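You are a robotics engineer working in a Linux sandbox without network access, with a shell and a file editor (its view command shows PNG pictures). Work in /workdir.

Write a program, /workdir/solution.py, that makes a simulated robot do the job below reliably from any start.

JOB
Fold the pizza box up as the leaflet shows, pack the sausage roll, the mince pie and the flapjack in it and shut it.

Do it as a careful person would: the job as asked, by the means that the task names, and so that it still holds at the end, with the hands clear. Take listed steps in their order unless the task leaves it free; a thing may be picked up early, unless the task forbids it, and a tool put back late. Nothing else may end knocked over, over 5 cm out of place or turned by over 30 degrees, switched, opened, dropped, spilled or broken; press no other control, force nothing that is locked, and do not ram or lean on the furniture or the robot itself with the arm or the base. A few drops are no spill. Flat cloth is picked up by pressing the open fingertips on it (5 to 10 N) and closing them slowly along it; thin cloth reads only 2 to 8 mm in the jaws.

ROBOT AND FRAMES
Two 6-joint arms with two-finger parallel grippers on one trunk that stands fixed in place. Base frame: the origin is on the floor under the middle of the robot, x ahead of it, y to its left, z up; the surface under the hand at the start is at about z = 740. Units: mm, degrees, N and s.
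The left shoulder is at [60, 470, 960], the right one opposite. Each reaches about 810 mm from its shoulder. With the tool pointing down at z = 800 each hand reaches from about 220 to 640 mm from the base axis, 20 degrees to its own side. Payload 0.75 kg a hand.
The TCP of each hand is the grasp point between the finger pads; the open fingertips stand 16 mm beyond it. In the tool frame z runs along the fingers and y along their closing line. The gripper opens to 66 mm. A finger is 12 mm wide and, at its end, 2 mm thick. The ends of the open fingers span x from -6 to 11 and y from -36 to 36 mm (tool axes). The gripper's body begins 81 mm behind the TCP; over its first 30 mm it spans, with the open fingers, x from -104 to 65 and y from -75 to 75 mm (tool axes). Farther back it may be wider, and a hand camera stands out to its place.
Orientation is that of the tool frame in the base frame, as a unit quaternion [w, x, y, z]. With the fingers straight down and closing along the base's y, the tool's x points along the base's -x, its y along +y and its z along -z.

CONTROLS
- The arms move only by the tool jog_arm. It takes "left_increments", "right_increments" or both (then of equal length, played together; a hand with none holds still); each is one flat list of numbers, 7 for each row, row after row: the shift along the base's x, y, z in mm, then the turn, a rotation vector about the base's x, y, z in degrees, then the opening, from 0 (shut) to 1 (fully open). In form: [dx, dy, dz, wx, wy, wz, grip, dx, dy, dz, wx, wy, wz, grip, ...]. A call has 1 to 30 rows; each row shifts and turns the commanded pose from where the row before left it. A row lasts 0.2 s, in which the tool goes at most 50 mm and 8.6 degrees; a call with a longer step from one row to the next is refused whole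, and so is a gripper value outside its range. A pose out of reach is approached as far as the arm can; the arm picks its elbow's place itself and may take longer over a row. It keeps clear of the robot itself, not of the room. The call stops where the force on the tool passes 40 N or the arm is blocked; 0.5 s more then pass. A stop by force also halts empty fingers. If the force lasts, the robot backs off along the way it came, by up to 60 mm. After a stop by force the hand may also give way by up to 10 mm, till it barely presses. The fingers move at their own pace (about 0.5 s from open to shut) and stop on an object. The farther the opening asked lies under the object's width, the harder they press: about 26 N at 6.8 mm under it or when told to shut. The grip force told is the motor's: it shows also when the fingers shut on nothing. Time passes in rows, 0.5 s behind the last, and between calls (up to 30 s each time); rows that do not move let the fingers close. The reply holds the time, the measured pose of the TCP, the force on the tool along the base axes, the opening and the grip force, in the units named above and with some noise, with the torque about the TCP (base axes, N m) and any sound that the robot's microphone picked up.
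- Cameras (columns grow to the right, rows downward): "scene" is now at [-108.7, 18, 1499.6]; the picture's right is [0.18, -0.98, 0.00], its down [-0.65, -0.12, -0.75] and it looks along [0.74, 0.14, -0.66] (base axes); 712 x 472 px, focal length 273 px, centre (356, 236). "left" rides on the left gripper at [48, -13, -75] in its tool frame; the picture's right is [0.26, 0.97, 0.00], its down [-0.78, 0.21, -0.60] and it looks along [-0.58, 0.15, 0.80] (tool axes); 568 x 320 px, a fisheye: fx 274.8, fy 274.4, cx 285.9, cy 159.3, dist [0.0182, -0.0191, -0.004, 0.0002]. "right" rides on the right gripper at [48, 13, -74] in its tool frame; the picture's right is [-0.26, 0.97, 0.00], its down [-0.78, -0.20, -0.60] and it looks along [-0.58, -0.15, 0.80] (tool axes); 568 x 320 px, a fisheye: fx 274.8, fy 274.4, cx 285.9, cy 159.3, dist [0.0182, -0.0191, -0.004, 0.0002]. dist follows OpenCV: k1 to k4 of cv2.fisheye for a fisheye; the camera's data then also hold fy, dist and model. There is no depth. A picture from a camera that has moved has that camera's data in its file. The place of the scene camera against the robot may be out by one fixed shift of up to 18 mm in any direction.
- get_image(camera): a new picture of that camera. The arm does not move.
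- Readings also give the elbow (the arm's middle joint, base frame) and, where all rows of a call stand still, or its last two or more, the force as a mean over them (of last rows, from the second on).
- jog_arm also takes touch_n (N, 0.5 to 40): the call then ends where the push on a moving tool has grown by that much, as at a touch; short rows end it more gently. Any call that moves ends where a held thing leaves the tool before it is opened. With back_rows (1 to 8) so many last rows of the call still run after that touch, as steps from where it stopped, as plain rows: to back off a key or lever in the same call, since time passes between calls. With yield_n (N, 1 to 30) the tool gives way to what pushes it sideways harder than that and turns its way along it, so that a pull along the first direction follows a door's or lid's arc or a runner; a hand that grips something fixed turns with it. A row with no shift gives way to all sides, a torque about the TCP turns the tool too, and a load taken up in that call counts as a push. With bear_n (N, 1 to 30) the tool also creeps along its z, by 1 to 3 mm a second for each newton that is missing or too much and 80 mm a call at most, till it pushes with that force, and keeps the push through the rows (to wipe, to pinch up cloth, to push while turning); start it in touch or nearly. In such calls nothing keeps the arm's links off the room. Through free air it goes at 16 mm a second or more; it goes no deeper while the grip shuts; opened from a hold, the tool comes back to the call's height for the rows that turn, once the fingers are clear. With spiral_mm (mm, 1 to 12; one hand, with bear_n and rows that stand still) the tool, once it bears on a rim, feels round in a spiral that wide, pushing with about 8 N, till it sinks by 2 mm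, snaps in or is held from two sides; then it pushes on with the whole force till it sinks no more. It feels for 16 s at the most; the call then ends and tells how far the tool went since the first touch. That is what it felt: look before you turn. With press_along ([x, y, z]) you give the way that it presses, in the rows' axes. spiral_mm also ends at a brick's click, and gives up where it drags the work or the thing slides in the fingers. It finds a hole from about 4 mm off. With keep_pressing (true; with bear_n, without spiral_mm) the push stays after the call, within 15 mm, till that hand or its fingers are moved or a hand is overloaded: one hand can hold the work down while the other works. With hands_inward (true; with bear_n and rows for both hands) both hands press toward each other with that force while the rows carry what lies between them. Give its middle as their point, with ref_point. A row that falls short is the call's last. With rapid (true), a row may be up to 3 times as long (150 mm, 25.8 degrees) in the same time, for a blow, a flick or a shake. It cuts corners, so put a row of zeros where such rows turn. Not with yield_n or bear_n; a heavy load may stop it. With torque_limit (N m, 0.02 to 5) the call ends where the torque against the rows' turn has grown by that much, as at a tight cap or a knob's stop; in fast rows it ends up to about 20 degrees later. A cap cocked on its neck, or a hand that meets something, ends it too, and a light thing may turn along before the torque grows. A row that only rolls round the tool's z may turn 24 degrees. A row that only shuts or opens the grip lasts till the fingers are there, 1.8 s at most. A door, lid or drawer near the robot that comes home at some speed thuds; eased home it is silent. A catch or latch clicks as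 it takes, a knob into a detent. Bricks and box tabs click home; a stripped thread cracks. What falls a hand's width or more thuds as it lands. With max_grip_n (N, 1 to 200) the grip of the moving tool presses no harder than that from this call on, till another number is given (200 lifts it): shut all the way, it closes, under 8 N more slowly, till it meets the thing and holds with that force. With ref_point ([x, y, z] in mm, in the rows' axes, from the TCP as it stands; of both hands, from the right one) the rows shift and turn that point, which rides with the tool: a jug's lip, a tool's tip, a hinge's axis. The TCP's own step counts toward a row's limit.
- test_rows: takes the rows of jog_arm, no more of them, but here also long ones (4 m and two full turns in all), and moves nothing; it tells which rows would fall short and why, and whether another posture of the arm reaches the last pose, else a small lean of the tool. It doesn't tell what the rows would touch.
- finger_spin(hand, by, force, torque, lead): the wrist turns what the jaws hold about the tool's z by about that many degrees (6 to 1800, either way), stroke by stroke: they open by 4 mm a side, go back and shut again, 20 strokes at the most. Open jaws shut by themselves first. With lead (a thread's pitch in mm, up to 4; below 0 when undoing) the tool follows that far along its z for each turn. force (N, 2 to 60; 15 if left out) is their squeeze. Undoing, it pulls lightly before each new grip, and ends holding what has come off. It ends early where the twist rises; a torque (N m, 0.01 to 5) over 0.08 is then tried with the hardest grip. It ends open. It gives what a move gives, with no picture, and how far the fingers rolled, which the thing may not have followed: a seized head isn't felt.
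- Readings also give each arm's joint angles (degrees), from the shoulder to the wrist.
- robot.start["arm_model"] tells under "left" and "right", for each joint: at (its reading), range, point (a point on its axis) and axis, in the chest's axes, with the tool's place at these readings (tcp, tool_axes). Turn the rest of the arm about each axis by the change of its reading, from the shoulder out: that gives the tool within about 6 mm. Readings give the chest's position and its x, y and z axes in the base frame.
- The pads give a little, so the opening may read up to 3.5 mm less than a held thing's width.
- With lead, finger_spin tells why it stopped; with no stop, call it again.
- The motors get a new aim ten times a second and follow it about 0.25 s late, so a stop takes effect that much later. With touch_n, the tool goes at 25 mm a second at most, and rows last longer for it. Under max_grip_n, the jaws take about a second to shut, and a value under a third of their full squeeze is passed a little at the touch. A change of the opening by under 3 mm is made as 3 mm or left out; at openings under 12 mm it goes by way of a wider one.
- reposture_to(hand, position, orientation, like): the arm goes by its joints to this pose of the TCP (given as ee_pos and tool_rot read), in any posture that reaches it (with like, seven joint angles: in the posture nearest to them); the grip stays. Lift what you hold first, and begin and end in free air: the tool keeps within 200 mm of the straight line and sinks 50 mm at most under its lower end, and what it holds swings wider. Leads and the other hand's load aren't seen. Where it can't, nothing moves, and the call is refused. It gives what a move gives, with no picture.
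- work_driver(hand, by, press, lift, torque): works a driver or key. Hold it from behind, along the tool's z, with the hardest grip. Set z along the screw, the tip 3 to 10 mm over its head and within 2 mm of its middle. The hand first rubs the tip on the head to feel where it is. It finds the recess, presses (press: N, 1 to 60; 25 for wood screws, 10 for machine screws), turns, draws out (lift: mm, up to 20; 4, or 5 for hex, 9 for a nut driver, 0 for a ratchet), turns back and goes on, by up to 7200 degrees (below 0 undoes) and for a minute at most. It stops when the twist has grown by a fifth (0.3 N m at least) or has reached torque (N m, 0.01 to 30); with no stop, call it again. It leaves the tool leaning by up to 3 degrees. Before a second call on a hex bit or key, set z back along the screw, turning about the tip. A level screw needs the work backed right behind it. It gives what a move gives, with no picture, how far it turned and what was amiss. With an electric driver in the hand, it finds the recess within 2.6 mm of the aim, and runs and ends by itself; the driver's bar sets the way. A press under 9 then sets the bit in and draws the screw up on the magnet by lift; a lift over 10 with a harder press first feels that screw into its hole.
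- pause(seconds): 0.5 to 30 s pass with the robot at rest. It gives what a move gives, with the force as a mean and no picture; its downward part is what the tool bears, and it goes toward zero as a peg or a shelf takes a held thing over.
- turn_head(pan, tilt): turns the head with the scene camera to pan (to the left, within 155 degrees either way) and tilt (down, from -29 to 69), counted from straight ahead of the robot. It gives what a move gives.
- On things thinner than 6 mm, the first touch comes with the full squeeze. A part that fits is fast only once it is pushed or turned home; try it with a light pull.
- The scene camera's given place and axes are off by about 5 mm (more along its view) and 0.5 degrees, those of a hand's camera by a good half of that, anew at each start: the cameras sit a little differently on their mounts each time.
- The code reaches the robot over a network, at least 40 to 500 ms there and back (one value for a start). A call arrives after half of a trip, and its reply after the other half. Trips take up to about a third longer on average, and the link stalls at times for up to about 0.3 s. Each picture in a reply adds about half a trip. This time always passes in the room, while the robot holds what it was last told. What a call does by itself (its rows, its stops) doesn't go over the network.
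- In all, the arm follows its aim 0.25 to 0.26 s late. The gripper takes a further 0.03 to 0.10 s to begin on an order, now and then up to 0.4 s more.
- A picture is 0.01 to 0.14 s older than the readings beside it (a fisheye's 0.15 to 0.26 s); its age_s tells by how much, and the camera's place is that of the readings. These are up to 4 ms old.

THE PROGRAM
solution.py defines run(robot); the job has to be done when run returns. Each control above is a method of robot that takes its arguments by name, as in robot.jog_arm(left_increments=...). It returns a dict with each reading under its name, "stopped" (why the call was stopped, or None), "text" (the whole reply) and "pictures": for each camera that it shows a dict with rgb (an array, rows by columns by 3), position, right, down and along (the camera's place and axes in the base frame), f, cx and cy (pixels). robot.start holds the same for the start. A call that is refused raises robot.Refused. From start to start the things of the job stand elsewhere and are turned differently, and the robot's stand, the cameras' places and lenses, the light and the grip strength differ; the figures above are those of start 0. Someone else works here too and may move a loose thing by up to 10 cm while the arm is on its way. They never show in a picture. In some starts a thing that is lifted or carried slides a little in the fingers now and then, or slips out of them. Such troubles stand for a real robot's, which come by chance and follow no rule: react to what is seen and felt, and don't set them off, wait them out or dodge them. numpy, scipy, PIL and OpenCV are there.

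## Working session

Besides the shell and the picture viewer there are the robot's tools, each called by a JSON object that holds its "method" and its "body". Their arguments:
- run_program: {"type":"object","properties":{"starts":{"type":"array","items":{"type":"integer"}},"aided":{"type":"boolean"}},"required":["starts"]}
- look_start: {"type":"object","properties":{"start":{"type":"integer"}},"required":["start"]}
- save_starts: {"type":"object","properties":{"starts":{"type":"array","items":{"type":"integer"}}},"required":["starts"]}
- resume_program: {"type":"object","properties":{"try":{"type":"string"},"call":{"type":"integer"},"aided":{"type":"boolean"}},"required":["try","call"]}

Start 0 reads:
t: 0.0
left_ee_pos: [390.2, 284.7, 1007.0]
left_tool_rot: [-0.006, 0.002, 1.0, 0.004]
left_force: [0.5, 0.1, 1.1]
left_ft_torque: [-0.02, -0.01, 0.0]
left_width: 65.9
left_grasp_force: 0.0
left_joint angles: [29.3, 5.0, 0.0, 94.1, -0.1, 81.8, 29.1]
left_elbow: [134.0, 427.8, 1253.9]
right_ee_pos: [343.8, -75.9, 1019.7]
right_tool_rot: [-0.005, -0.002, 1.0, -0.006]
right_force: [0.3, 0.5, -0.6]
right_ft_torque: [-0.02, -0.03, 0.01]
right_width: 65.9
right_grasp_force: 0.1
right_joint angles: [54.2, 27.1, 0.0, 59.2, 0.1, 94.7, 53.9]
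right_elbow: [171.0, -316.0, 1199.9]
chest position: [0.1, -0.2, 960.0]
chest axes: [[1.0, 0.0, 0.0], [0.0, 1.0, 0.0], [0.0, 0.0, 1.0]]
head pan, tilt: [10.4, 41.6]
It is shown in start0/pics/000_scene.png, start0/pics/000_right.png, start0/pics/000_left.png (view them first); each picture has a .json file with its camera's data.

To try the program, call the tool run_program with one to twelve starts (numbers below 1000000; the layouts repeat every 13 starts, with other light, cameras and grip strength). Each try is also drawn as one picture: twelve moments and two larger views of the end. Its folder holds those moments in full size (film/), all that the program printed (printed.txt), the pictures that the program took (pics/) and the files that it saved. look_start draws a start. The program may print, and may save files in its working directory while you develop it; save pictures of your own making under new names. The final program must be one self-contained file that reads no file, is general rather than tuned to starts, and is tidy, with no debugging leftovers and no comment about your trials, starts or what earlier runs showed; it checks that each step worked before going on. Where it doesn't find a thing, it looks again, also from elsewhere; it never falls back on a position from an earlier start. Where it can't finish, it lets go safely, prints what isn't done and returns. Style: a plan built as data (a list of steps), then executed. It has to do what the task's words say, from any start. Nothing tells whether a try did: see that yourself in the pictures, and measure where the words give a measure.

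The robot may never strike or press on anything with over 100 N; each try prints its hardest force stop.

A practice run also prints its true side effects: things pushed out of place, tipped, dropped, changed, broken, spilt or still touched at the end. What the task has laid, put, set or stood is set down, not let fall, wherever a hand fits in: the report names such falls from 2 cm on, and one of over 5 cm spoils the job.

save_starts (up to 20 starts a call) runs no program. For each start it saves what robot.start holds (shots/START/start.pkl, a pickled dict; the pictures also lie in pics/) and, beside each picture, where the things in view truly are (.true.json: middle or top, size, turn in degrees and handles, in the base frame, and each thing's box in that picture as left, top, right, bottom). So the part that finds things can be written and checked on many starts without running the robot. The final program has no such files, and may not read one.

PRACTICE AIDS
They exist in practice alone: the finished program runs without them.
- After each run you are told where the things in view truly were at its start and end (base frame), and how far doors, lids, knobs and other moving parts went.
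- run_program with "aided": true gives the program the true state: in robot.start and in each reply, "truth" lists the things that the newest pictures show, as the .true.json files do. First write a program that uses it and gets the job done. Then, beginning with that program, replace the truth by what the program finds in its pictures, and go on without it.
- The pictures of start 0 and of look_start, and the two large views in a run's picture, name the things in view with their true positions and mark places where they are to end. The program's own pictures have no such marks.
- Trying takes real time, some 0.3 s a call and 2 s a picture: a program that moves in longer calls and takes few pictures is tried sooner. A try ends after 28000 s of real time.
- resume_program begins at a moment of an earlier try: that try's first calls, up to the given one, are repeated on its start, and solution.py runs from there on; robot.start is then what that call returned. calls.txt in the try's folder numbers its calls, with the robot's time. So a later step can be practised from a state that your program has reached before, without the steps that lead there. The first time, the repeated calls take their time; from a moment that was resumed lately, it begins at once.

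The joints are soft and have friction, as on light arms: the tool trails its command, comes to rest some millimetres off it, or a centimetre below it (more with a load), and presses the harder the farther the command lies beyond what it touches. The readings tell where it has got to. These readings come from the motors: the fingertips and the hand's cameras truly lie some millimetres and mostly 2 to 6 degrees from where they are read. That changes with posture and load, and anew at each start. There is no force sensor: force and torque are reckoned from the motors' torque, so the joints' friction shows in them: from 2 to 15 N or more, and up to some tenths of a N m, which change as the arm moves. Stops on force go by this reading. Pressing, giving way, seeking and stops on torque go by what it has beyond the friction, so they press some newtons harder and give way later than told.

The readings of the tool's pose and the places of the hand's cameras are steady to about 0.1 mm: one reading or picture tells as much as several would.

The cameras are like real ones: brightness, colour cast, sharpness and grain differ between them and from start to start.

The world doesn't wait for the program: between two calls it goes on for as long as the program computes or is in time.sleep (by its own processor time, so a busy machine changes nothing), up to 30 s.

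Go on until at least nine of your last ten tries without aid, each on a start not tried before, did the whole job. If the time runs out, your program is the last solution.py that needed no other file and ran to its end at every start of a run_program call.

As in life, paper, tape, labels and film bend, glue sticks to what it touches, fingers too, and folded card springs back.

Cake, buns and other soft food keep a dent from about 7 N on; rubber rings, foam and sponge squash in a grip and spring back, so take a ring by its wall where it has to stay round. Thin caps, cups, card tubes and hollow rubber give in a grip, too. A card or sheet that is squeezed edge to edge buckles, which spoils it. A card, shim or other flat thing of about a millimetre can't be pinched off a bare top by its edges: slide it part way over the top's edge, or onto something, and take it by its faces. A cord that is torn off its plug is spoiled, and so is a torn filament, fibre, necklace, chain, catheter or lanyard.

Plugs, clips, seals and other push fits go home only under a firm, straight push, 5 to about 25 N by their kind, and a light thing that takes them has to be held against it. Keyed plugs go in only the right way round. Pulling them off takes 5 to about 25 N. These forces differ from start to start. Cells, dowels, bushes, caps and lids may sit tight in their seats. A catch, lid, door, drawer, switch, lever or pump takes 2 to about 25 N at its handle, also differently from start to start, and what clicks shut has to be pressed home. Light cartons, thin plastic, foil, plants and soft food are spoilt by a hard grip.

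```bash
cd /workdir; ls -laR . | head -50; cat start0/pics/*.json; nproc; free -g; python3 -V
```

```text
.:
total 16
drwxr-xr-x  4 agent agent 4096 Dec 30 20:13 .
drwxr-xr-x 22 root  root  4096 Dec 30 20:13 ..
drwxr-xr-x  2 agent agent 4096 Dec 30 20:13 pics
drwxr-xr-x  3 agent agent 4096 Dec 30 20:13 start0

./pics:
total 8
drwxr-xr-x 2 agent agent 4096 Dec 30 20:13 .
drwxr-xr-x 4 agent agent 4096 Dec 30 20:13 ..

./start0:
total 12
drwxr-xr-x 3 agent agent 4096 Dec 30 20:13 .
drwxr-xr-x 4 agent agent 4096 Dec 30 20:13 ..
drwxr-xr-x 2 agent agent 4096 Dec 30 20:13 pics

./start0/pics:
total 1072
drwxr-xr-x 2 agent agent   4096 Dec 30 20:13 .
drwxr-xr-x 3 agent agent   4096 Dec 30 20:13 ..
-rw-r--r-- 1 agent agent    272 Jan  1  1970 000_left.json
-rw-r--r-- 1 agent agent 247535 Jan  1  1970 000_left.png
-rw-r--r-- 1 agent agent    273 Jan  1  1970 000_right.json
-rw-r--r-- 1 agent agent 292742 Jan  1  1970 000_right.png
-rw-r--r-- 1 agent agent    196 Jan  1  1970 000_scene.json
-rw-r--r-- 1 agent agent 532108 Jan  1  1970 000_scene.png
{"position": [342.9, 271.5, 1082.0], "right": [-0.2529, 0.9675, 0.0098], "down": [0.7839, 0.1989, 0.5882], "along": [0.5671, 0.1565, -0.8086], "f": 274.8, "cx": 285.9, "cy": 159.3, "fy": 274.4, "dist": [0.0182, -0.0191, -0.004, 0.0002], "model": "fisheye", "age_s": 0.225}{"position": [297.4, -61.1, 1094.9], "right": [0.2514, 0.9678, -0.0159], "down": [0.7836, -0.1938, 0.5904], "along": [0.5683, -0.1608, -0.807], "f": 274.8, "cx": 285.9, "cy": 159.3, "fy": 274.4, "dist": [0.0182, -0.0191, -0.004, 0.0002], "model": "fisheye", "age_s": 0.209}{"position": [-108.7, 18.0, 1499.6], "right": [0.1809, -0.9835, 0.0], "down": [-0.6532, -0.1201, -0.7476], "along": [0.7353, 0.1352, -0.6641], "f": 272.6, "cx": 356.0, "cy": 236.0, "age_s": 0.018}2
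               total        used        free      shared  buff/cache   available
Mem:               3           0           3           0           0           3
Swap:              0           0           0
Python 3.13.15
```

View /workdir/start0/pics/000_scene.png

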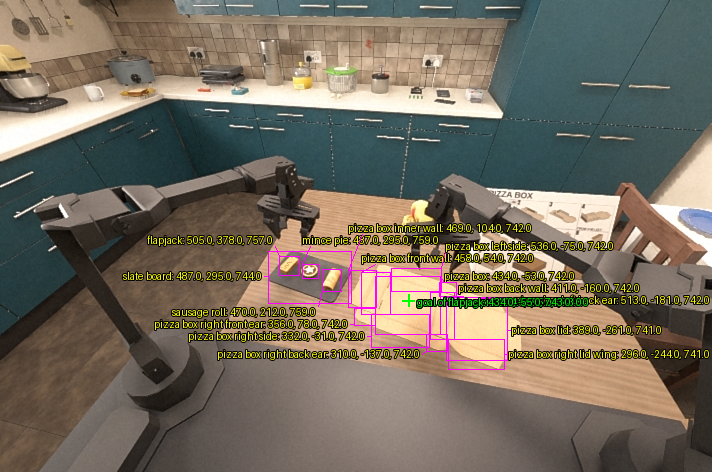

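View /workdir/start0/pics/000_right.png

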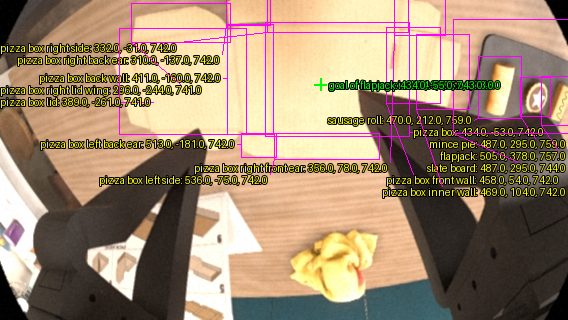

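View /workdir/start0/pics/000_left.png

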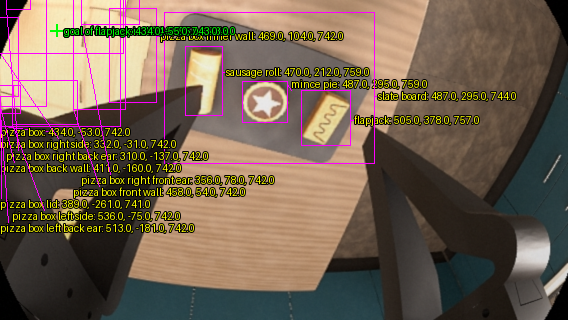

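{"method": "save_starts", "body": {"starts": [0,1,2,3,4,5,6,7,8,9,10,11,12]}}

```text
shots/0: start.pkl, pics/000_scene.true.json, pics/000_right.true.json, pics/000_left.true.json
shots/1: start.pkl, pics/000_scene.true.json, pics/000_right.true.json, pics/000_left.true.json
shots/2: start.pkl, pics/000_scene.true.json, pics/000_right.true.json, pics/000_left.true.json
shots/3: start.pkl, pics/000_scene.true.json, pics/000_right.true.json, pics/000_left.true.json
shots/4: start.pkl, pics/000_scene.true.json, pics/000_right.true.json, pics/000_left.true.json
shots/5: start.pkl, pics/000_scene.true.json, pics/000_right.true.json, pics/000_left.true.json
shots/6: start.pkl, pics/000_scene.true.json, pics/000_right.true.json, pics/000_left.true.json
shots/7: start.pkl, pics/000_scene.true.json, pics/000_right.true.json, pics/000_left.true.json
shots/8: start.pkl, pics/000_scene.true.json, pics/000_right.true.json, pics/000_left.true.json
shots/9: start.pkl, pics/000_scene.true.json, pics/000_right.true.json, pics/000_left.true.json
shots/10: start.pkl, pics/000_scene.true.json, pics/000_right.true.json, pics/000_left.true.json
shots/11: start.pkl, pics/000_scene.true.json, pics/000_right.true.json, pics/000_left.true.json
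shots/12: start.pkl, pics/000_scene.true.json, pics/000_right.true.json, pics/000_left.true.json
```

```bash
cd /workdir; ls -R shots/0; cat shots/0/pics/000_scene.true.json; echo; python3 -c "
import pickle
s=pickle.load(open('shots/0/start.pkl','rb'))
for k,v in s.items():
    if k=='pictures':
        for c,p in v.items(): print(c,{a:(b if a!='rgb' else b.shape) for a,b in p.items()})
    else: print(k,':',v)
"; pip list 2>/dev/null
```

```text
shots/0:
pics
start.pkl

shots/0/pics:
000_left.json
000_left.png
000_left.true.json
000_right.json
000_right.png
000_right.true.json
000_scene.json
000_scene.png
000_scene.true.json
{"time_s": 0.0, "things": [{"name": "pizza box", "centre": [434.0, -53.0, 742.0], "size": [163.0, 173.0, 3.0], "yaw": 168.0, "tilt": 0, "foot_top_z": [740.0, 743.0], "box": [375, 276, 440, 334]}, {"name": "sausage roll", "centre": [470.0, 212.0, 759.0], "size": [80.0, 38.0, 22.0], "yaw": -8.0, "tilt": 0, "foot_top_z": [748.0, 770.0], "box": [322, 269, 341, 291]}, {"name": "pizza box inside", "top": [434.0, -55.0, 743.0], "size": [136.0, 136.0], "yaw": 168.0}, {"name": "mince pie", "centre": [487.0, 295.0, 759.0], "size": [55.0, 55.0, 22.0], "yaw": -12.0, "tilt": 0, "foot_top_z": [748.0, 770.0], "box": [302, 264, 318, 278]}, {"name": "flapjack", "centre": [505.0, 378.0, 757.0], "size": [70.0, 36.0, 19.0], "yaw": -17.0, "tilt": 0, "foot_top_z": [748.0, 767.0], "box": [279, 256, 299, 275]}, {"name": "slate board", "centre": [487.0, 295.0, 744.0], "size": [160.0, 260.0, 8.0], "yaw": -12.0, "tilt": 0, "foot_top_z": [740.0, 748.0], "box": [268, 251, 351, 303]}, {"name": "pizza box right side", "centre": [332.0, -31.0, 742.0], "moves": "turns", "axis": [0.21, 0.98, 0.0], "pivot": [355.0, -36.0, 742.0], "now": -0.0, "shut_open": [90.0, 0.0], "box": [371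, 314, 429, 347]}, {"name": "pizza box right back ear", "centre": [310.0, -137.0, 742.0], "handles": [[310.0, -156.0, 742.0]], "moves": "turns", "axis": [-0.98, 0.21, 0.0], "pivot": [314.0, -112.0, 742.0], "now": -0.0, "shut_open": [90.0, 0.0], "box": [426, 334, 447, 351]}, {"name": "pizza box back wall", "centre": [411.0, -160.0, 742.0], "moves": "turns", "axis": [-0.98, 0.21, 0.0], "pivot": [416.0, -138.0, 742.0], "now": -0.0, "shut_open": [90.0, 0.0], "box": [430, 292, 454, 339]}, {"name": "pizza box right front ear", "centre": [356.0, 78.0, 742.0], "handles": [[365.0, 99.0, 742.0]], "moves": "turns", "axis": [0.98, -0.21, 0.0], "pivot": [350.0, 51.0, 742.0], "now": -0.0, "shut_open": [90.0, 0.0], "box": [354, 308, 375, 325]}, {"name": "pizza box right lid wing", "centre": [296.0, -244.0, 741.0], "handles": [[282.0, -251.0, 741.0]], "moves": "turns", "axis": [0.21, 0.98, 0.0], "pivot": [314.0, -245.0, 741.0], "now": 0.0, "shut_open": [90.0, 0.0], "box": [448, 339, 504, 369]}, {"name": "pizza box front wall", "centre": [458.0, 54.0, 742.0], "moves": "turns", "axis": [0.98, -0.21, 0.0], "pivot": [453.0, 32.0, 742.0], "now": -0.0, "shut_open": [90.0, 0.0], "box": [361, 272, 390, 314]}, {"name": "pizza box inner wall", "centre": [469.0, 104.0, 742.0], "handles": [[472.0, 118.0, 742.0]], "moves": "turns", "axis": [0.98, -0.21, 0.0], "pivot": [464.0, 82.0, 742.0], "now": 0.0, "shut_open": [90.0, 0.0], "box": [348, 270, 376, 307]}, {"name": "pizza box lid", "centre": [389.0, -261.0, 741.0], "moves": "turns", "axis": [-0.98, 0.21, 0.0], "pivot": [406.0, -182.0, 741.0], "now": 0.0, "shut_open": [90.0, 0.0], "box": [446, 297, 507, 360]}, {"name": "pizza box left side", "centre": [536.0, -75.0, 742.0], "moves": "turns", "axis": [-0.21, -0.98, 0.0], "pivot": [514.0, -70.0, 742.0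], "now": -0.0, "shut_open": [90.0, 0.0], "box": [391, 268, 441, 291]}, {"name": "pizza box left back ear", "centre": [513.0, -181.0, 742.0], "handles": [[500.0, -198.0, 742.0]], "moves": "turns", "axis": [-0.98, 0.21, 0.0], "pivot": [519.0, -157.0, 742.0], "now": -0.0, "shut_open": [90.0, 0.0], "box": [439, 282, 456, 296]}]}
stopped : None
text : t: 0.0
left_ee_pos: [390.2, 284.7, 1007.0]
left_tool_rot: [-0.006, 0.002, 1.0, 0.004]
left_force: [0.5, 0.1, 1.1]
left_ft_torque: [-0.02, -0.01, 0.0]
left_width: 65.9
left_grasp_force: 0.0
left_joint angles: [29.3, 5.0, 0.0, 94.1, -0.1, 81.8, 29.1]
left_elbow: [134.0, 427.8, 1253.9]
right_ee_pos: [343.8, -75.9, 1019.7]
right_tool_rot: [-0.005, -0.002, 1.0, -0.006]
right_force: [0.3, 0.5, -0.6]
right_ft_torque: [-0.02, -0.03, 0.01]
right_width: 65.9
right_grasp_force: 0.1
right_joint angles: [54.2, 27.1, 0.0, 59.2, 0.1, 94.7, 53.9]
right_elbow: [171.0, -316.0, 1199.9]
chest position: [0.1, -0.2, 960.0]
chest axes: [[1.0, 0.0, 0.0], [0.0, 1.0, 0.0], [0.0, 0.0, 1.0]]
head pan, tilt: [10.4, 41.6]
t : 0.0
left_ee_pos : [390.2, 284.7, 1007.0]
left_tool_rot : [-0.006, 0.002, 1.0, 0.004]
left_force : [0.5, 0.1, 1.1]
left_ft_torque : [-0.02, -0.01, 0.0]
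left_width : 65.9
left_grasp_force : 0.0
left_joint angles : [29.3, 5.0, 0.0, 94.1, -0.1, 81.8, 29.1]
left_elbow : [134.0, 427.8, 1253.9]
right_ee_pos : [343.8, -75.9, 1019.7]
right_tool_rot : [-0.005, -0.002, 1.0, -0.006]
right_force : [0.3, 0.5, -0.6]
right_ft_torque : [-0.02, -0.03, 0.01]
right_width : 65.9
right_grasp_force : 0.1
right_joint angles : [54.2, 27.1, 0.0, 59.2, 0.1, 94.7, 53.9]
right_elbow : [171.0, -316.0, 1199.9]
chest position : [0.1, -0.2, 960.0]
chest axes : [[1.0, 0.0, 0.0], [0.0, 1.0, 0.0], [0.0, 0.0, 1.0]]
head pan, tilt : [10.4, 41.6]
scene {'position': array([-108.7,   18. , 1499.6]), 'right': array([ 0.1809, -0.9835,  0.    ]), 'down': array([-0.6532, -0.1201, -0.7476]), 'along': array([ 0.7353,  0.1352, -0.6641]), 'f': 272.6, 'cx': 356.0, 'cy': 236.0, 'age_s': 0.018, 'rgb': (472, 712, 3)}
right {'position': array([ 297.4,  -61.1, 1094.9]), 'right': array([ 0.2514,  0.9678, -0.0159]), 'down': array([ 0.7836, -0.1938,  0.5904]), 'along': array([ 0.5683, -0.1608, -0.807 ]), 'f': 274.8, 'cx': 285.9, 'cy': 159.3, 'fy': 274.4, 'dist': array([ 0.0182, -0.0191, -0.004 ,  0.0002]), 'model': 'fisheye', 'age_s': 0.209, 'rgb': (320, 568, 3)}
left {'position': array([ 342.9,  271.5, 1082. ]), 'right': array([-0.2529,  0.9675,  0.0098]), 'down': array([0.7839, 0.1989, 0.5882]), 'along': array([ 0.5671,  0.1565, -0.8086]), 'f': 274.8, 'cx': 285.9, 'cy': 159.3, 'fy': 274.4, 'dist': array([ 0.0182, -0.0191, -0.004 ,  0.0002]), 'model': 'fisheye', 'age_s': 0.225, 'rgb': (320, 568, 3)}
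arm_model : {'left': {'at': [29.32, 4.96, 0.0, 94.08, -0.07, 81.8, 29.07], 'range': [[-175.0, 175.0], [-104.0, 70.0], [0.0, 0.0], [2.0, 178.0], [-175.0, 175.0], [-105.0, 126.0], [-175.0, 175.0]], 'point': [[60.0, 470.0, -48.0], [60.0, 470.0, 0.0], [60.0, 470.0, 0.0], [134.4, 428.2, 293.7], [306.6, 331.5, 262.3], [392.7, 283.2, 246.6], [391.4, 284.0, 141.9]], 'axis': [[0.0, 0.0, -1.0], [0.4896, 0.8719, 0.0], [0.0, 0.0, 0.0], [0.4896, 0.8719, 0.0], [-0.8611, 0.4836, 0.1571], [0.4898, 0.8718, 0.0011], [0.0122, -0.0081, 0.9999]], 'slides': [False, False, False, False, False, False, False], 'tcp': [390.3, 284.8, 46.9], 'tool_axes': [[-0.9999, 0.0036, 0.0114], [0.0037, 1.0, 0.0081], [-0.0114, 0.0081, -0.9999]]}, 'right': {'at': [54.2, 27.06, 0.0, 59.2, 0.1, 94.68, 53.92], 'range': [[-175.0, 175.0], [-104.0, 70.0], [0.0, 0.0], [2.0, 178.0], [-175.0, 175.0], [-105.0, 126.0], [-175.0, 175.0]], 'point': [[60.0, -470.0, -48.1], [60.0, -470.0, 0.0], [60.0, -470.0, 0.0], [170.9, -316.3, 240.1], [287.6, -154.4, 253.1], [346.0, -73.5, 259.6], [344.8, -74.8, 154.9]], 'axis': [[0.0, 0.0, 1.0], [-0.811, 0.585, 0.0], [0.0, 0.0, 0.0], [-0.811, 0.585, 0.0], [0.5837, 0.8093, 0.0651], [-0.8111, 0.5849, 0.0017], [-0.011, -0.0123, -0.9999]], 'slides': [False, False, False, False, False, False, False], 'tcp': [343.9, -75.9, 59.9], 'tool_axes': [[-0.9999, -0.0042, 0.0103], [-0.0043, 0.9999, -0.0123], [-0.0102, -0.0123, -0.9999]]}}
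```

View /workdir/shots/0/pics/000_scene.png

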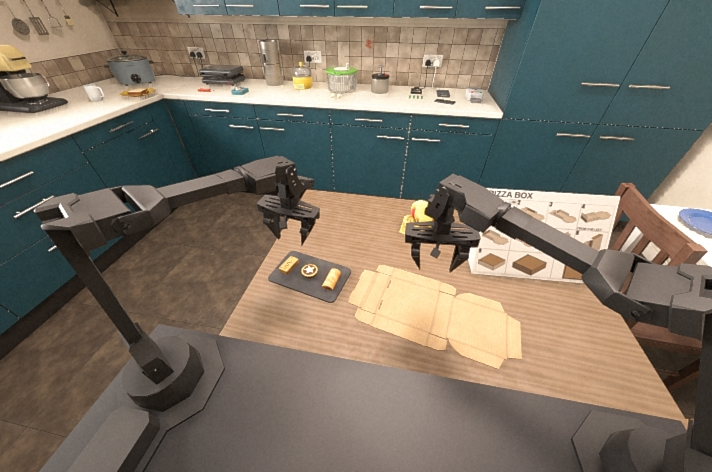

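```bash
cd /workdir; python3 -c "
from PIL import Image
import json
ims=[Image.open(f'shots/{i}/pics/000_scene.png').crop((180,140,712,440)) for i in range(13)]
W,H=ims[0].size
m=Image.new('RGB',(W*3,H*5))
for i,im in enumerate(ims): m.paste(im,((i%3)*W,(i//3)*H))
m.save('pics/all_scene.png')
for i in range(13):
    t={}
    for c in ['scene','left','right']:
        for th in json.load(open(f'shots/{i}/pics/000_{c}.true.json'))['things']: t[th['name']]=th
    print(i)
    for n in ['pizza box','pizza box inside','sausage roll','mince pie','flapjack','slate board']:
        if n in t: print('   ',n,t[n].get('centre',t[n].get('top')),t[n]['size'],t[n]['yaw'])
    print('   ',[n for n in t if not n in ['pizza box','pizza box inside','sausage roll','mince pie','flapjack','slate board']])
"
```

```text
0
    pizza box [434.0, -53.0, 742.0] [163.0, 173.0, 3.0] 168.0
    pizza box inside [434.0, -55.0, 743.0] [136.0, 136.0] 168.0
    sausage roll [470.0, 212.0, 759.0] [80.0, 38.0, 22.0] -8.0
    mince pie [487.0, 295.0, 759.0] [55.0, 55.0, 22.0] -12.0
    flapjack [505.0, 378.0, 757.0] [70.0, 36.0, 19.0] -17.0
    slate board [487.0, 295.0, 744.0] [160.0, 260.0, 8.0] -12.0
    ['pizza box right side', 'pizza box right back ear', 'pizza box back wall', 'pizza box right front ear', 'pizza box right lid wing', 'pizza box front wall', 'pizza box inner wall', 'pizza box lid', 'pizza box left side', 'pizza box left back ear']
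1
    pizza box [425.0, -111.0, 742.0] [163.0, 173.0, 3.0] 171.0
    pizza box inside [425.0, -113.0, 743.0] [136.0, 136.0] 171.0
    sausage roll [477.0, 234.0, 759.0] [80.0, 38.0, 22.0] 33.0
    mince pie [436.0, 308.0, 759.0] [55.0, 55.0, 22.0] 29.0
    flapjack [395.0, 383.0, 757.0] [70.0, 36.0, 19.0] 24.0
    slate board [436.0, 308.0, 744.0] [160.0, 260.0, 8.0] 29.0
    ['pizza box right side', 'pizza box right front ear', 'pizza box front wall', 'pizza box wall top', 'pizza box right back ear', 'pizza box inner wall', 'pizza box back wall', 'pizza box left side', 'pizza box left front ear', 'pizza box right lid wing']
2
    pizza box [429.0, -110.0, 742.0] [163.0, 173.0, 3.0] -159.0
    pizza box inside [430.0, -112.0, 743.0] [136.0, 136.0] -159.0
    sausage roll [474.0, 226.0, 759.0] [80.0, 38.0, 22.0] -10.0
    mince pie [495.0, 308.0, 759.0] [55.0, 55.0, 22.0] -14.0
    flapjack [516.0, 391.0, 757.0] [70.0, 36.0, 19.0] -19.0
    slate board [495.0, 308.0, 744.0] [160.0, 260.0, 8.0] -14.0
    ['pizza box right front ear', 'pizza box front wall', 'pizza box wall top', 'pizza box right side', 'pizza box inner wall', 'pizza box left front ear', 'pizza box left side', 'pizza box right back ear', 'pizza box back wall', 'pizza box left back ear']
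3
    pizza box [439.0, -10.0, 742.0] [163.0, 173.0, 3.0] 174.0
    pizza box inside [439.0, -12.0, 743.0] [136.0, 136.0] 174.0
    sausage roll [294.0, 258.0, 759.0] [80.0, 38.0, 22.0] -70.0
    mince pie [376.0, 281.0, 759.0] [55.0, 55.0, 22.0] -74.0
    flapjack [457.0, 305.0, 757.0] [70.0, 36.0, 19.0] -79.0
    slate board [376.0, 281.0, 744.0] [160.0, 260.0, 8.0] -74.0
    ['pizza box right side', 'pizza box inner wall', 'pizza box right back ear', 'pizza box wall top', 'pizza box right front ear', 'pizza box front wall', 'pizza box back wall', 'pizza box right lid wing', 'pizza box left front ear', 'pizza box lid']
4
    pizza box [397.0, -62.0, 742.0] [163.0, 173.0, 3.0] 180.0
    pizza box inside [397.0, -63.0, 743.0] [136.0, 136.0] 180.0
    sausage roll [317.0, 378.0, 759.0] [80.0, 38.0, 22.0] -167.0
    mince pie [330.0, 294.0, 759.0] [55.0, 55.0, 22.0] -171.0
    flapjack [343.0, 210.0, 757.0] [70.0, 36.0, 19.0] -176.0
    slate board [330.0, 294.0, 744.0] [160.0, 260.0, 8.0] -171.0
    ['pizza box right front ear', 'pizza box right side', 'pizza box front wall', 'pizza box wall top', 'pizza box inner wall', 'pizza box right back ear', 'pizza box back wall', 'pizza box left front ear', 'pizza box left side', 'pizza box left back ear']
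5
    pizza box [440.0, 51.0, 742.0] [163.0, 173.0, 3.0] -172.0
    pizza box inside [441.0, 49.0, 743.0] [136.0, 136.0] -172.0
    sausage roll [279.0, 337.0, 759.0] [80.0, 38.0, 22.0] -79.0
    mince pie [364.0, 348.0, 759.0] [55.0, 55.0, 22.0] -83.0
    flapjack [448.0, 358.0, 757.0] [70.0, 36.0, 19.0] -88.0
    slate board [364.0, 348.0, 744.0] [160.0, 260.0, 8.0] -83.0
    ['pizza box right side', 'pizza box right back ear', 'pizza box inner wall', 'pizza box right front ear', 'pizza box wall top', 'pizza box front wall', 'pizza box back wall', 'pizza box right lid wing', 'pizza box left front ear', 'pizza box lid']
6
    pizza box [453.0, -45.0, 742.0] [163.0, 173.0, 3.0] -166.0
    pizza box inside [453.0, -47.0, 743.0] [136.0, 136.0] -166.0
    sausage roll [341.0, 336.0, 759.0] [80.0, 38.0, 22.0] -112.0
    mince pie [417.0, 298.0, 759.0] [55.0, 55.0, 22.0] -116.0
    flapjack [493.0, 260.0, 757.0] [70.0, 36.0, 19.0] -121.0
    slate board [417.0, 298.0, 744.0] [160.0, 260.0, 8.0] -116.0
    ['pizza box right side', 'pizza box right front ear', 'pizza box inner wall', 'pizza box right back ear', 'pizza box wall top', 'pizza box front wall', 'pizza box left front ear', 'pizza box back wall', 'pizza box left side', 'pizza box right lid wing']
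7
    pizza box [468.0, -74.0, 742.0] [163.0, 173.0, 3.0] -173.0
    pizza box inside [468.0, -76.0, 743.0] [136.0, 136.0] -173.0
    sausage roll [401.0, 244.0, 759.0] [80.0, 38.0, 22.0] -16.0
    mince pie [431.0, 324.0, 759.0] [55.0, 55.0, 22.0] -20.0
    flapjack [460.0, 404.0, 757.0] [70.0, 36.0, 19.0] -25.0
    slate board [431.0, 324.0, 744.0] [160.0, 260.0, 8.0] -20.0
    ['pizza box right side', 'pizza box right front ear', 'pizza box inner wall', 'pizza box right back ear', 'pizza box wall top', 'pizza box front wall', 'pizza box back wall', 'pizza box left front ear', 'pizza box right lid wing', 'pizza box left side']
8
    pizza box [351.0, 0.0, 742.0] [163.0, 173.0, 3.0] -171.0
    pizza box inside [351.0, -1.0, 743.0] [136.0, 136.0] -171.0
    sausage roll [274.0, 274.0, 759.0] [80.0, 38.0, 22.0] -73.0
    mince pie [357.0, 294.0, 759.0] [55.0, 55.0, 22.0] -77.0
    flapjack [440.0, 313.0, 757.0] [70.0, 36.0, 19.0] -82.0
    slate board [357.0, 294.0, 744.0] [160.0, 260.0, 8.0] -77.0
    ['pizza box right side', 'pizza box right front ear', 'pizza box front wall', 'pizza box wall top', 'pizza box inner wall', 'pizza box right back ear', 'pizza box back wall', 'pizza box left side', 'pizza box left front ear', 'pizza box left back ear']
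9
    pizza box [412.0, -22.0, 742.0] [163.0, 173.0, 3.0] 172.0
    pizza box inside [412.0, -24.0, 743.0] [136.0, 136.0] 172.0
    sausage roll [339.0, 256.0, 759.0] [80.0, 38.0, 22.0] -85.0
    mince pie [424.0, 258.0, 759.0] [55.0, 55.0, 22.0] -89.0
    flapjack [509.0, 260.0, 757.0] [70.0, 36.0, 19.0] -94.0
    ['pizza box right side', 'pizza box right back ear', 'pizza box back wall', 'pizza box right front ear', 'pizza box right lid wing', 'pizza box front wall', 'pizza box lid', 'pizza box wall top', 'pizza box left side', 'pizza box inner wall', 'pizza box left back ear']
10
    pizza box [432.0, -57.0, 742.0] [163.0, 173.0, 3.0] -175.0
    pizza box inside [432.0, -58.0, 743.0] [136.0, 136.0] -175.0
    sausage roll [356.0, 329.0, 759.0] [80.0, 38.0, 22.0] -109.0
    mince pie [435.0, 296.0, 759.0] [55.0, 55.0, 22.0] -113.0
    flapjack [513.0, 263.0, 757.0] [70.0, 36.0, 19.0] -118.0
    slate board [435.0, 296.0, 744.0] [160.0, 260.0, 8.0] -113.0
    ['pizza box right front ear', 'pizza box right side', 'pizza box front wall', 'pizza box wall top', 'pizza box inner wall', 'pizza box right back ear', 'pizza box back wall', 'pizza box left front ear', 'pizza box left side', 'pizza box right lid wing']
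11
    pizza box [390.0, -46.0, 742.0] [163.0, 173.0, 3.0] -173.0
    pizza box inside [390.0, -47.0, 743.0] [136.0, 136.0] -173.0
    sausage roll [430.0, 252.0, 759.0] [80.0, 38.0, 22.0] -24.0
    mince pie [470.0, 327.0, 759.0] [55.0, 55.0, 22.0] -28.0
    flapjack [509.0, 402.0, 757.0] [70.0, 36.0, 19.0] -33.0
    slate board [470.0, 327.0, 744.0] [160.0, 260.0, 8.0] -28.0
    ['pizza box right side', 'pizza box right front ear', 'pizza box front wall', 'pizza box right back ear', 'pizza box wall top', 'pizza box inner wall', 'pizza box back wall', 'pizza box left side', 'pizza box left front ear', 'pizza box right lid wing']
12
    pizza box [407.0, -197.0, 742.0] [163.0, 173.0, 3.0] 128.0
    pizza box inside [405.0, -198.0, 743.0] [136.0, 136.0] 128.0
    sausage roll [546.0, 7.0, 759.0] [80.0, 38.0, 22.0] -20.0
    mince pie [581.0, 84.0, 759.0] [55.0, 55.0, 22.0] -24.0
    flapjack [616.0, 162.0, 757.0] [70.0, 36.0, 19.0] -29.0
    slate board [581.0, 84.0, 744.0] [160.0, 260.0, 8.0] -24.0
    ['pizza box right side', 'pizza box right back ear', 'pizza box right front ear', 'pizza box back wall', 'pizza box front wall', 'pizza box wall top', 'pizza box right lid wing', 'pizza box left side', 'pizza box lid', 'pizza box inner wall']
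```

View /workdir/pics/all_scene.png

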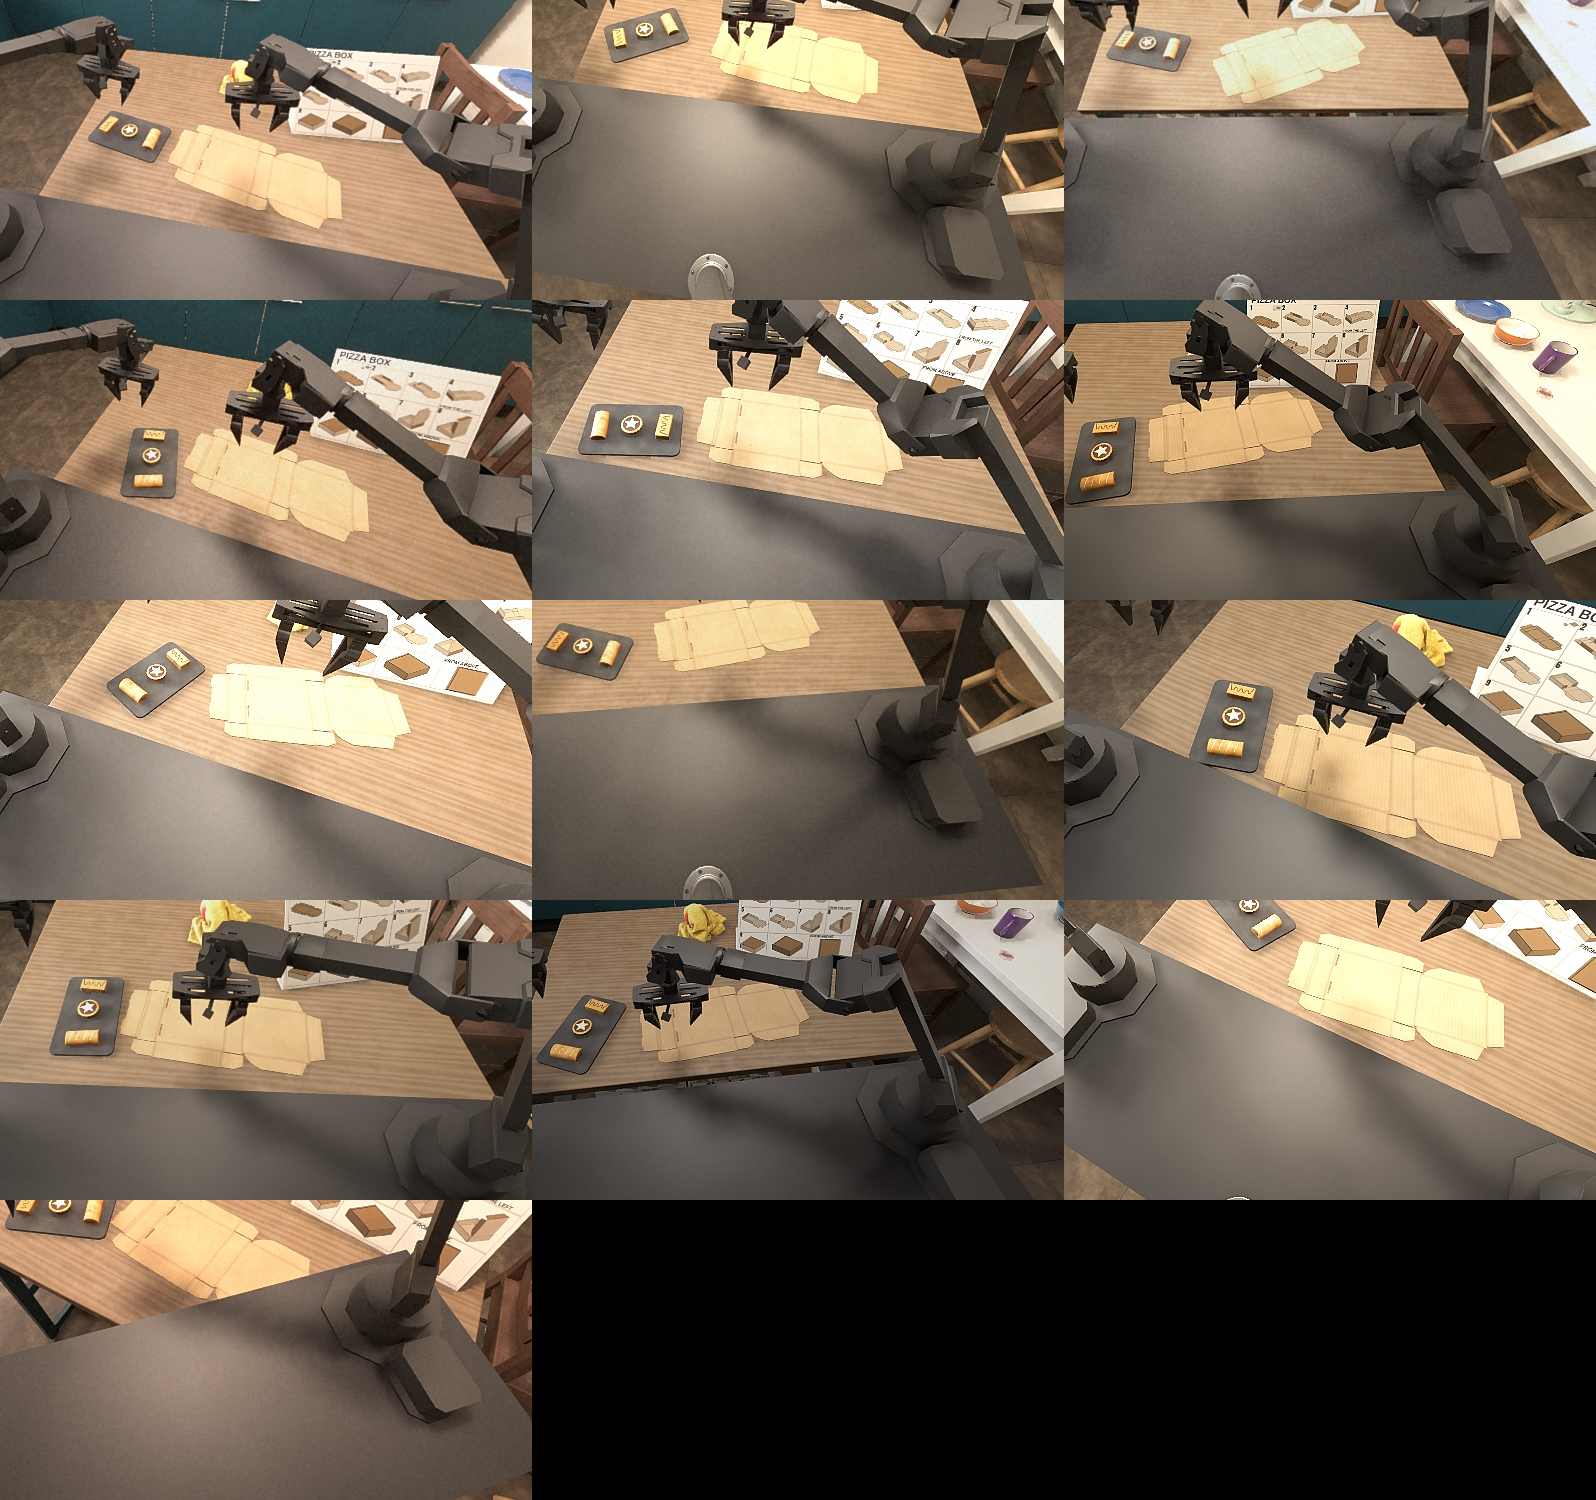

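```bash
cd /workdir; cat > /tmp/a.py <<'E'
import pickle,numpy as np
s=pickle.load(open('shots/0/start.pkl','rb'))
p=s['pictures']['scene']
def ray(u,v): 
    d=p['along']+p['right']*(u-p['cx'])/p['f']+p['down']*(v-p['cy'])/p['f'];return d
def hit(u,v,z):
    d=ray(u,v);return p['position']+d*(z-p['position'][2])/d[2]
for uv in [(470,275),(583,283),(222,333),(690,420),(415,225)]: print(uv,hit(*uv,740).round())
for z in (850,900,950):
  for uv in [(487,189),(620,195)]: print(uv,z,hit(*uv,z).round())
import json
for i in range(13):
    s=pickle.load(open(f'shots/{i}/start.pkl','rb'))
    print(i,s['left_ee_pos'],s['right_ee_pos'],s['chest position'],s['head pan, tilt'],s['pictures']['scene']['position'],s['pictures']['scene']['f'],s['pictures']['left']['f'],s['pictures']['scene']['rgb'].shape,s['pictures']['left']['rgb'].shape,s['arm_model']['left']['point'][1])
    for c in ['scene','left','right']:
        for th in json.load(open(f'shots/{i}/pics/000_{c}.true.json'))['things']:
            if i==4 and c=='scene': print(th)
E
python3 /tmp/a.py; python3 -c "
import numpy,scipy,cv2,PIL;print(numpy.__version__,scipy.__version__,cv2.__version__,PIL.__version__)
import importlib
for m in ['matplotlib','mujoco','skimage','torch','numba']:
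    try: importlib.import_module(m);print(m,'yes')
    except Exception as e: print(m,'no')
"; which gcc g++ cc
```

```text
(470, 275) [ 598. -271.  740.]
(583, 283) [ 632. -657.  740.]
(222, 333) [229. 488. 740.]
(690, 420) [ 227. -730.  740.]
(415, 225) [851. -69. 740.]
(487, 189) 850 [1026. -366.  850.]
(620, 195) 850 [1079. -923.  850.]
(487, 189) 900 [ 939. -337.  900.]
(620, 195) 900 [ 988. -851.  900.]
(487, 189) 950 [ 851. -307.  950.]
(620, 195) 950 [ 896. -778.  950.]
0 [390.2, 284.7, 1007.0] [343.8, -75.9, 1019.7] [0.1, -0.2, 960.0] [10.4, 41.6] [-108.7   18.  1499.6] 272.6 274.8 (472, 712, 3) (320, 568, 3) [60.0, 470.0, 0.0]
1 [329.5, 351.2, 982.4] [286.5, -23.8, 945.8] [0.1, 0.0, 960.1] [8.5, 62.7] [-134.3   10.8 1467.4] 272.5 274.8 (472, 712, 3) (320, 568, 3) [60.0, 470.0, 0.0]
2 [367.9, 298.9, 971.4] [348.5, -53.0, 1029.5] [0.0, 0.0, 960.0] [-0.5, 58.8] [-1.2780e+02 -7.0000e-01  1.4725e+03] 270.0 274.8 (472, 712, 3) (320, 568, 3) [60.0, 470.0, 0.0]
3 [383.1, 327.5, 986.0] [288.7, -5.0, 1039.8] [-0.1, -0.0, 959.9] [18.6, 41.4] [-112.1   32.  1499.9] 281.3 274.8 (472, 712, 3) (320, 568, 3) [60.0, 470.0, 0.0]
4 [304.0, 333.3, 1067.1] [288.0, 14.3, 1033.5] [-0.1, 0.1, 959.8] [10.0, 50.6] [-118.2   15.7 1484.7] 329.6 274.8 (472, 712, 3) (320, 568, 3) [60.0, 470.0, 0.0]
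{'name': 'pizza box', 'centre': [397.0, -62.0, 742.0], 'size': [163.0, 173.0, 3.0], 'yaw': 180.0, 'tilt': 0, 'foot_top_z': [740.0, 743.0], 'box': [380, 240, 450, 301]}
{'name': 'sausage roll', 'centre': [317.0, 378.0, 759.0], 'size': [80.0, 38.0, 22.0], 'yaw': -167.0, 'tilt': 0, 'foot_top_z': [748.0, 770.0], 'box': [239, 251, 258, 280]}
{'name': 'pizza box inside', 'top': [397.0, -63.0, 743.0], 'size': [136.0, 136.0], 'yaw': 180.0}
{'name': 'mince pie', 'centre': [330.0, 294.0, 759.0], 'size': [55.0, 55.0, 22.0], 'yaw': -171.0, 'tilt': 0, 'foot_top_z': [748.0, 770.0], 'box': [269, 255, 291, 275]}
{'name': 'flapjack', 'centre': [343.0, 210.0, 757.0], 'size': [70.0, 36.0, 19.0], 'yaw': -176.0, 'tilt': 0, 'foot_top_z': [748.0, 767.0], 'box': [303, 254, 322, 280]}
{'name': 'pizza box right front ear', 'centre': [294.0, 51.0, 742.0], 'handles': [[298.0, 73.0, 742.0]], 'moves': 'turns', 'axis': [1.0, -0.01, 0.0], 'pivot': [293.0, 22.0, 742.0], 'now': 0.0, 'shut_open': [90.0, 0.0], 'box': [357, 287, 381, 305]}
{'name': 'pizza box right side', 'centre': [293.0, -61.0, 742.0], 'moves': 'turns', 'axis': [0.01, 1.0, 0.0], 'pivot': [316.0, -61.0, 742.0], 'now': -0.0, 'shut_open': [90.0, 0.0], 'box': [379, 289, 448, 317]}
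{'name': 'pizza box front wall', 'centre': [398.0, 48.0, 742.0], 'moves': 'turns', 'axis': [1.0, -0.01, 0.0], 'pivot': [398.0, 25.0, 742.0], 'now': -0.0, 'shut_open': [90.0, 0.0], 'box': [362, 238, 388, 290]}
{'name': 'pizza box wall top', 'centre': [398.0, 74.0, 742.0], 'moves': 'turns', 'axis': [1.0, -0.01, 0.0], 'pivot': [398.0, 70.0, 742.0], 'now': 0.0, 'shut_open': [90.0, 0.0], 'box': [361, 238, 372, 286]}
{'name': 'pizza box inner wall', 'centre': [398.0, 99.0, 742.0], 'handles': [[398.0, 113.0, 742.0]], 'moves': 'turns', 'axis': [1.0, -0.01, 0.0], 'pivot': [398.0, 77.0, 742.0], 'now': 0.0, 'shut_open': [90.0, 0.0], 'box': [344, 237, 370, 285]}
{'name': 'slate board', 'centre': [330.0, 294.0, 744.0], 'size': [160.0, 260.0, 8.0], 'yaw': -171.0, 'tilt': 0, 'foot_top_z': [740.0, 748.0], 'box': [226, 244, 332, 297]}
{'name': 'pizza box right back ear', 'centre': [293.0, -170.0, 742.0], 'handles': [[297.0, -189.0, 742.0]], 'moves': 'turns', 'axis': [-1.0, 0.01, 0.0], 'pivot': [292.0, -144.0, 742.0], 'now': -0.0, 'shut_open': [90.0, 0.0], 'box': [448, 301, 470, 318]}
{'name': 'pizza box back wall', 'centre': [397.0, -171.0, 742.0], 'moves': 'turns', 'axis': [-1.0, 0.01, 0.0], 'pivot': [397.0, -148.0, 742.0], 'now': -0.0, 'shut_open': [90.0, 0.0], 'box': [449, 249, 468, 304]}
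{'name': 'pizza box left front ear', 'centre': [502.0, 49.0, 742.0], 'handles': [[493.0, 72.0, 742.0]], 'moves': 'turns', 'axis': [1.0, -0.01, 0.0], 'pivot': [503.0, 21.0, 742.0], 'now': 0.0, 'shut_open': [90.0, 0.0], 'box': [369, 227, 391, 240]}
{'name': 'pizza box left side', 'centre': [501.0, -62.0, 742.0], 'moves': 'turns', 'axis': [-0.01, -1.0, 0.0], 'pivot': [479.0, -62.0, 742.0], 'now': -0.0, 'shut_open': [90.0, 0.0], 'box': [389, 229, 449, 249]}
{'name': 'pizza box left back ear', 'centre': [501.0, -171.0, 742.0], 'handles': [[491.0, -190.0, 742.0]], 'moves': 'turns', 'axis': [-1.0, 0.01, 0.0], 'pivot': [502.0, -146.0, 742.0], 'now': -0.0, 'shut_open': [90.0, 0.0], 'box': [448, 237, 467, 251]}
5 [339.5, 361.6, 1015.2] [288.6, 12.9, 1038.4] [-0.1, -0.1, 960.0] [-2.3, 46.9] [-112.6   -3.9 1490.6] 302.0 274.8 (472, 712, 3) (320, 568, 3) [60.0, 470.0, 0.0]
6 [420.2, 336.2, 1022.6] [286.8, -35.3, 1071.3] [-0.0, 0.2, 960.0] [20.1, 53.6] [-125.9   29.7 1480.1] 324.1 274.8 (472, 712, 3) (320, 568, 3) [60.0, 470.0, 0.0]
7 [436.3, 322.4, 1022.3] [283.6, -53.2, 1073.5] [-0.0, 0.0, 960.1] [-4.3, 61.9] [-132.7   -5.6 1468.3] 288.8 274.8 (472, 712, 3) (320, 568, 3) [60.0, 470.0, 0.0]
8 [325.3, 468.3, 1013.7] [284.5, 43.2, 945.2] [0.0, -0.2, 960.0] [25.6, 49.3] [-124.3   39.5 1486.8] 366.0 274.8 (472, 712, 3) (320, 568, 3) [60.0, 470.0, 0.0]
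9 [364.1, 340.8, 1055.7] [282.7, -55.0, 945.7] [0.0, -0.0, 960.1] [2.2, 50.2] [-116.4    3.5 1485.3] 340.4 274.8 (472, 712, 3) (320, 568, 3) [60.0, 470.0, 0.0]
10 [361.0, 338.2, 1000.2] [287.2, 10.4, 945.8] [0.2, -0.0, 959.9] [-7.0, 48.3] [-114.8  -11.3 1488.4] 297.4 274.8 (472, 712, 3) (320, 568, 3) [60.0, 470.0, 0.0]
11 [359.7, 395.1, 1029.5] [286.9, -33.3, 1063.5] [0.0, -0.0, 959.7] [28.1, 61.0] [-140.1   35.6 1469.5] 327.0 274.8 (472, 712, 3) (320, 568, 3) [60.0, 470.0, 0.0]
12 [381.6, 167.8, 974.2] [327.3, -131.9, 1050.0] [-0.0, -0.1, 959.8] [-15.6, 61.0] [-133.8  -20.4 1469.5] 366.1 274.8 (472, 712, 3) (320, 568, 3) [60.0, 470.0, 0.0]
2.3.5 1.16.1 4.12.0 12.3.0
matplotlib no
mujoco yes
skimage no
torch no
numba nowhich: no gcc in (/usr/local/sbin:/usr/local/bin:/usr/sbin:/usr/bin:/sbin:/bin)
which: no g++ in (/usr/local/sbin:/usr/local/bin:/usr/sbin:/usr/bin:/sbin:/bin)
which: no cc in (/usr/local/sbin:/usr/local/bin:/usr/sbin:/usr/bin:/sbin:/bin)
```

```bash
mkdir -p /workdir/dev; cd /workdir; cat > dev/lib0.py <<'E'
import numpy as np, pickle
from scipy.spatial.transform import Rotation as Rot
DOWN = np.diag([-1.0, 1.0, -1.0])
def rot(axis, deg):
    a=np.asarray(axis,float); return Rot.from_rotvec(a/np.linalg.norm(a)*np.radians(deg)).as_matrix()
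def q2R(q): return Rot.from_quat([q[1],q[2],q[3],q[0]]).as_matrix()
class Bot:
    def __init__(s, robot):
        s.r=robot; s.last=robot.start; s.log=[]
        s.cmd={h:(np.array(s.last[h+'_ee_pos'],float),q2R(s.last[h+'_tool_rot'])) for h in ('left','right')}
        s.grip={h:s.last[h+'_width']/66 for h in ('left','right')}
    def pose(s,h): return np.array(s.last[h+'_ee_pos'],float),q2R(s.last[h+'_tool_rot'])
    def goto(s,h,p,R,grip=None,step=40,astep=8,**kw):
        p0,R0=s.cmd[h]; p=np.array(p,float)
        if grip is not None: s.grip[h]=grip
        w=np.degrees(Rot.from_matrix(R@R0.T).as_rotvec()); d=p-p0
        n=max(1,int(np.ceil(max(np.linalg.norm(d)/step,np.linalg.norm(w)/astep))))
        row=list(d/n)+list(w/n)+[min(1,s.grip[h])]
        while n>0:
            k=min(n,30); n-=k
            s.last=s.r.jog_arm(**{h+'_increments':[float(x) for x in row*k]},**kw)
            if s.last['stopped']: print('stopped',s.last['stopped']); break
        s.cmd[h]=(p,R)
        pm,Rm=s.pose(h)
        print(h,'cmd',p.round(1),'err',(pm-p).round(1),np.degrees(Rot.from_matrix(Rm@R.T).as_rotvec()).round(1),'F',s.last[h+'_force'],'pics',list(s.last.get('pictures',{})))
        return s.last
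E
cat dev/lib0.py > solution.py; cat >> solution.py <<'E'
def run(robot):
    b=Bot(robot)
    r=b.goto('right',[450,-440,1000],rot([0,1,0],-20)@DOWN)
    print(r['text']); print(r.keys())
    r=robot.get_image(camera='right'); print(r['text'])
    b.goto('right',[540,-440,960],rot([0,1,0],-25)@DOWN)
    robot.get_image(camera='right')
    b.goto('right',[560,-340,950],rot([0,1,0],-25)@DOWN)
    robot.get_image(camera='right')
    b.goto('right',[570,-520,950],rot([0,1,0],-25)@DOWN)
    robot.get_image(camera='right')
    b.goto('right',[350,-600,1000],DOWN)
    r=robot.turn_head(pan=-25,tilt=38); print(r['text'])
    robot.get_image(camera='scene')
E
```

```text
(no output)
```

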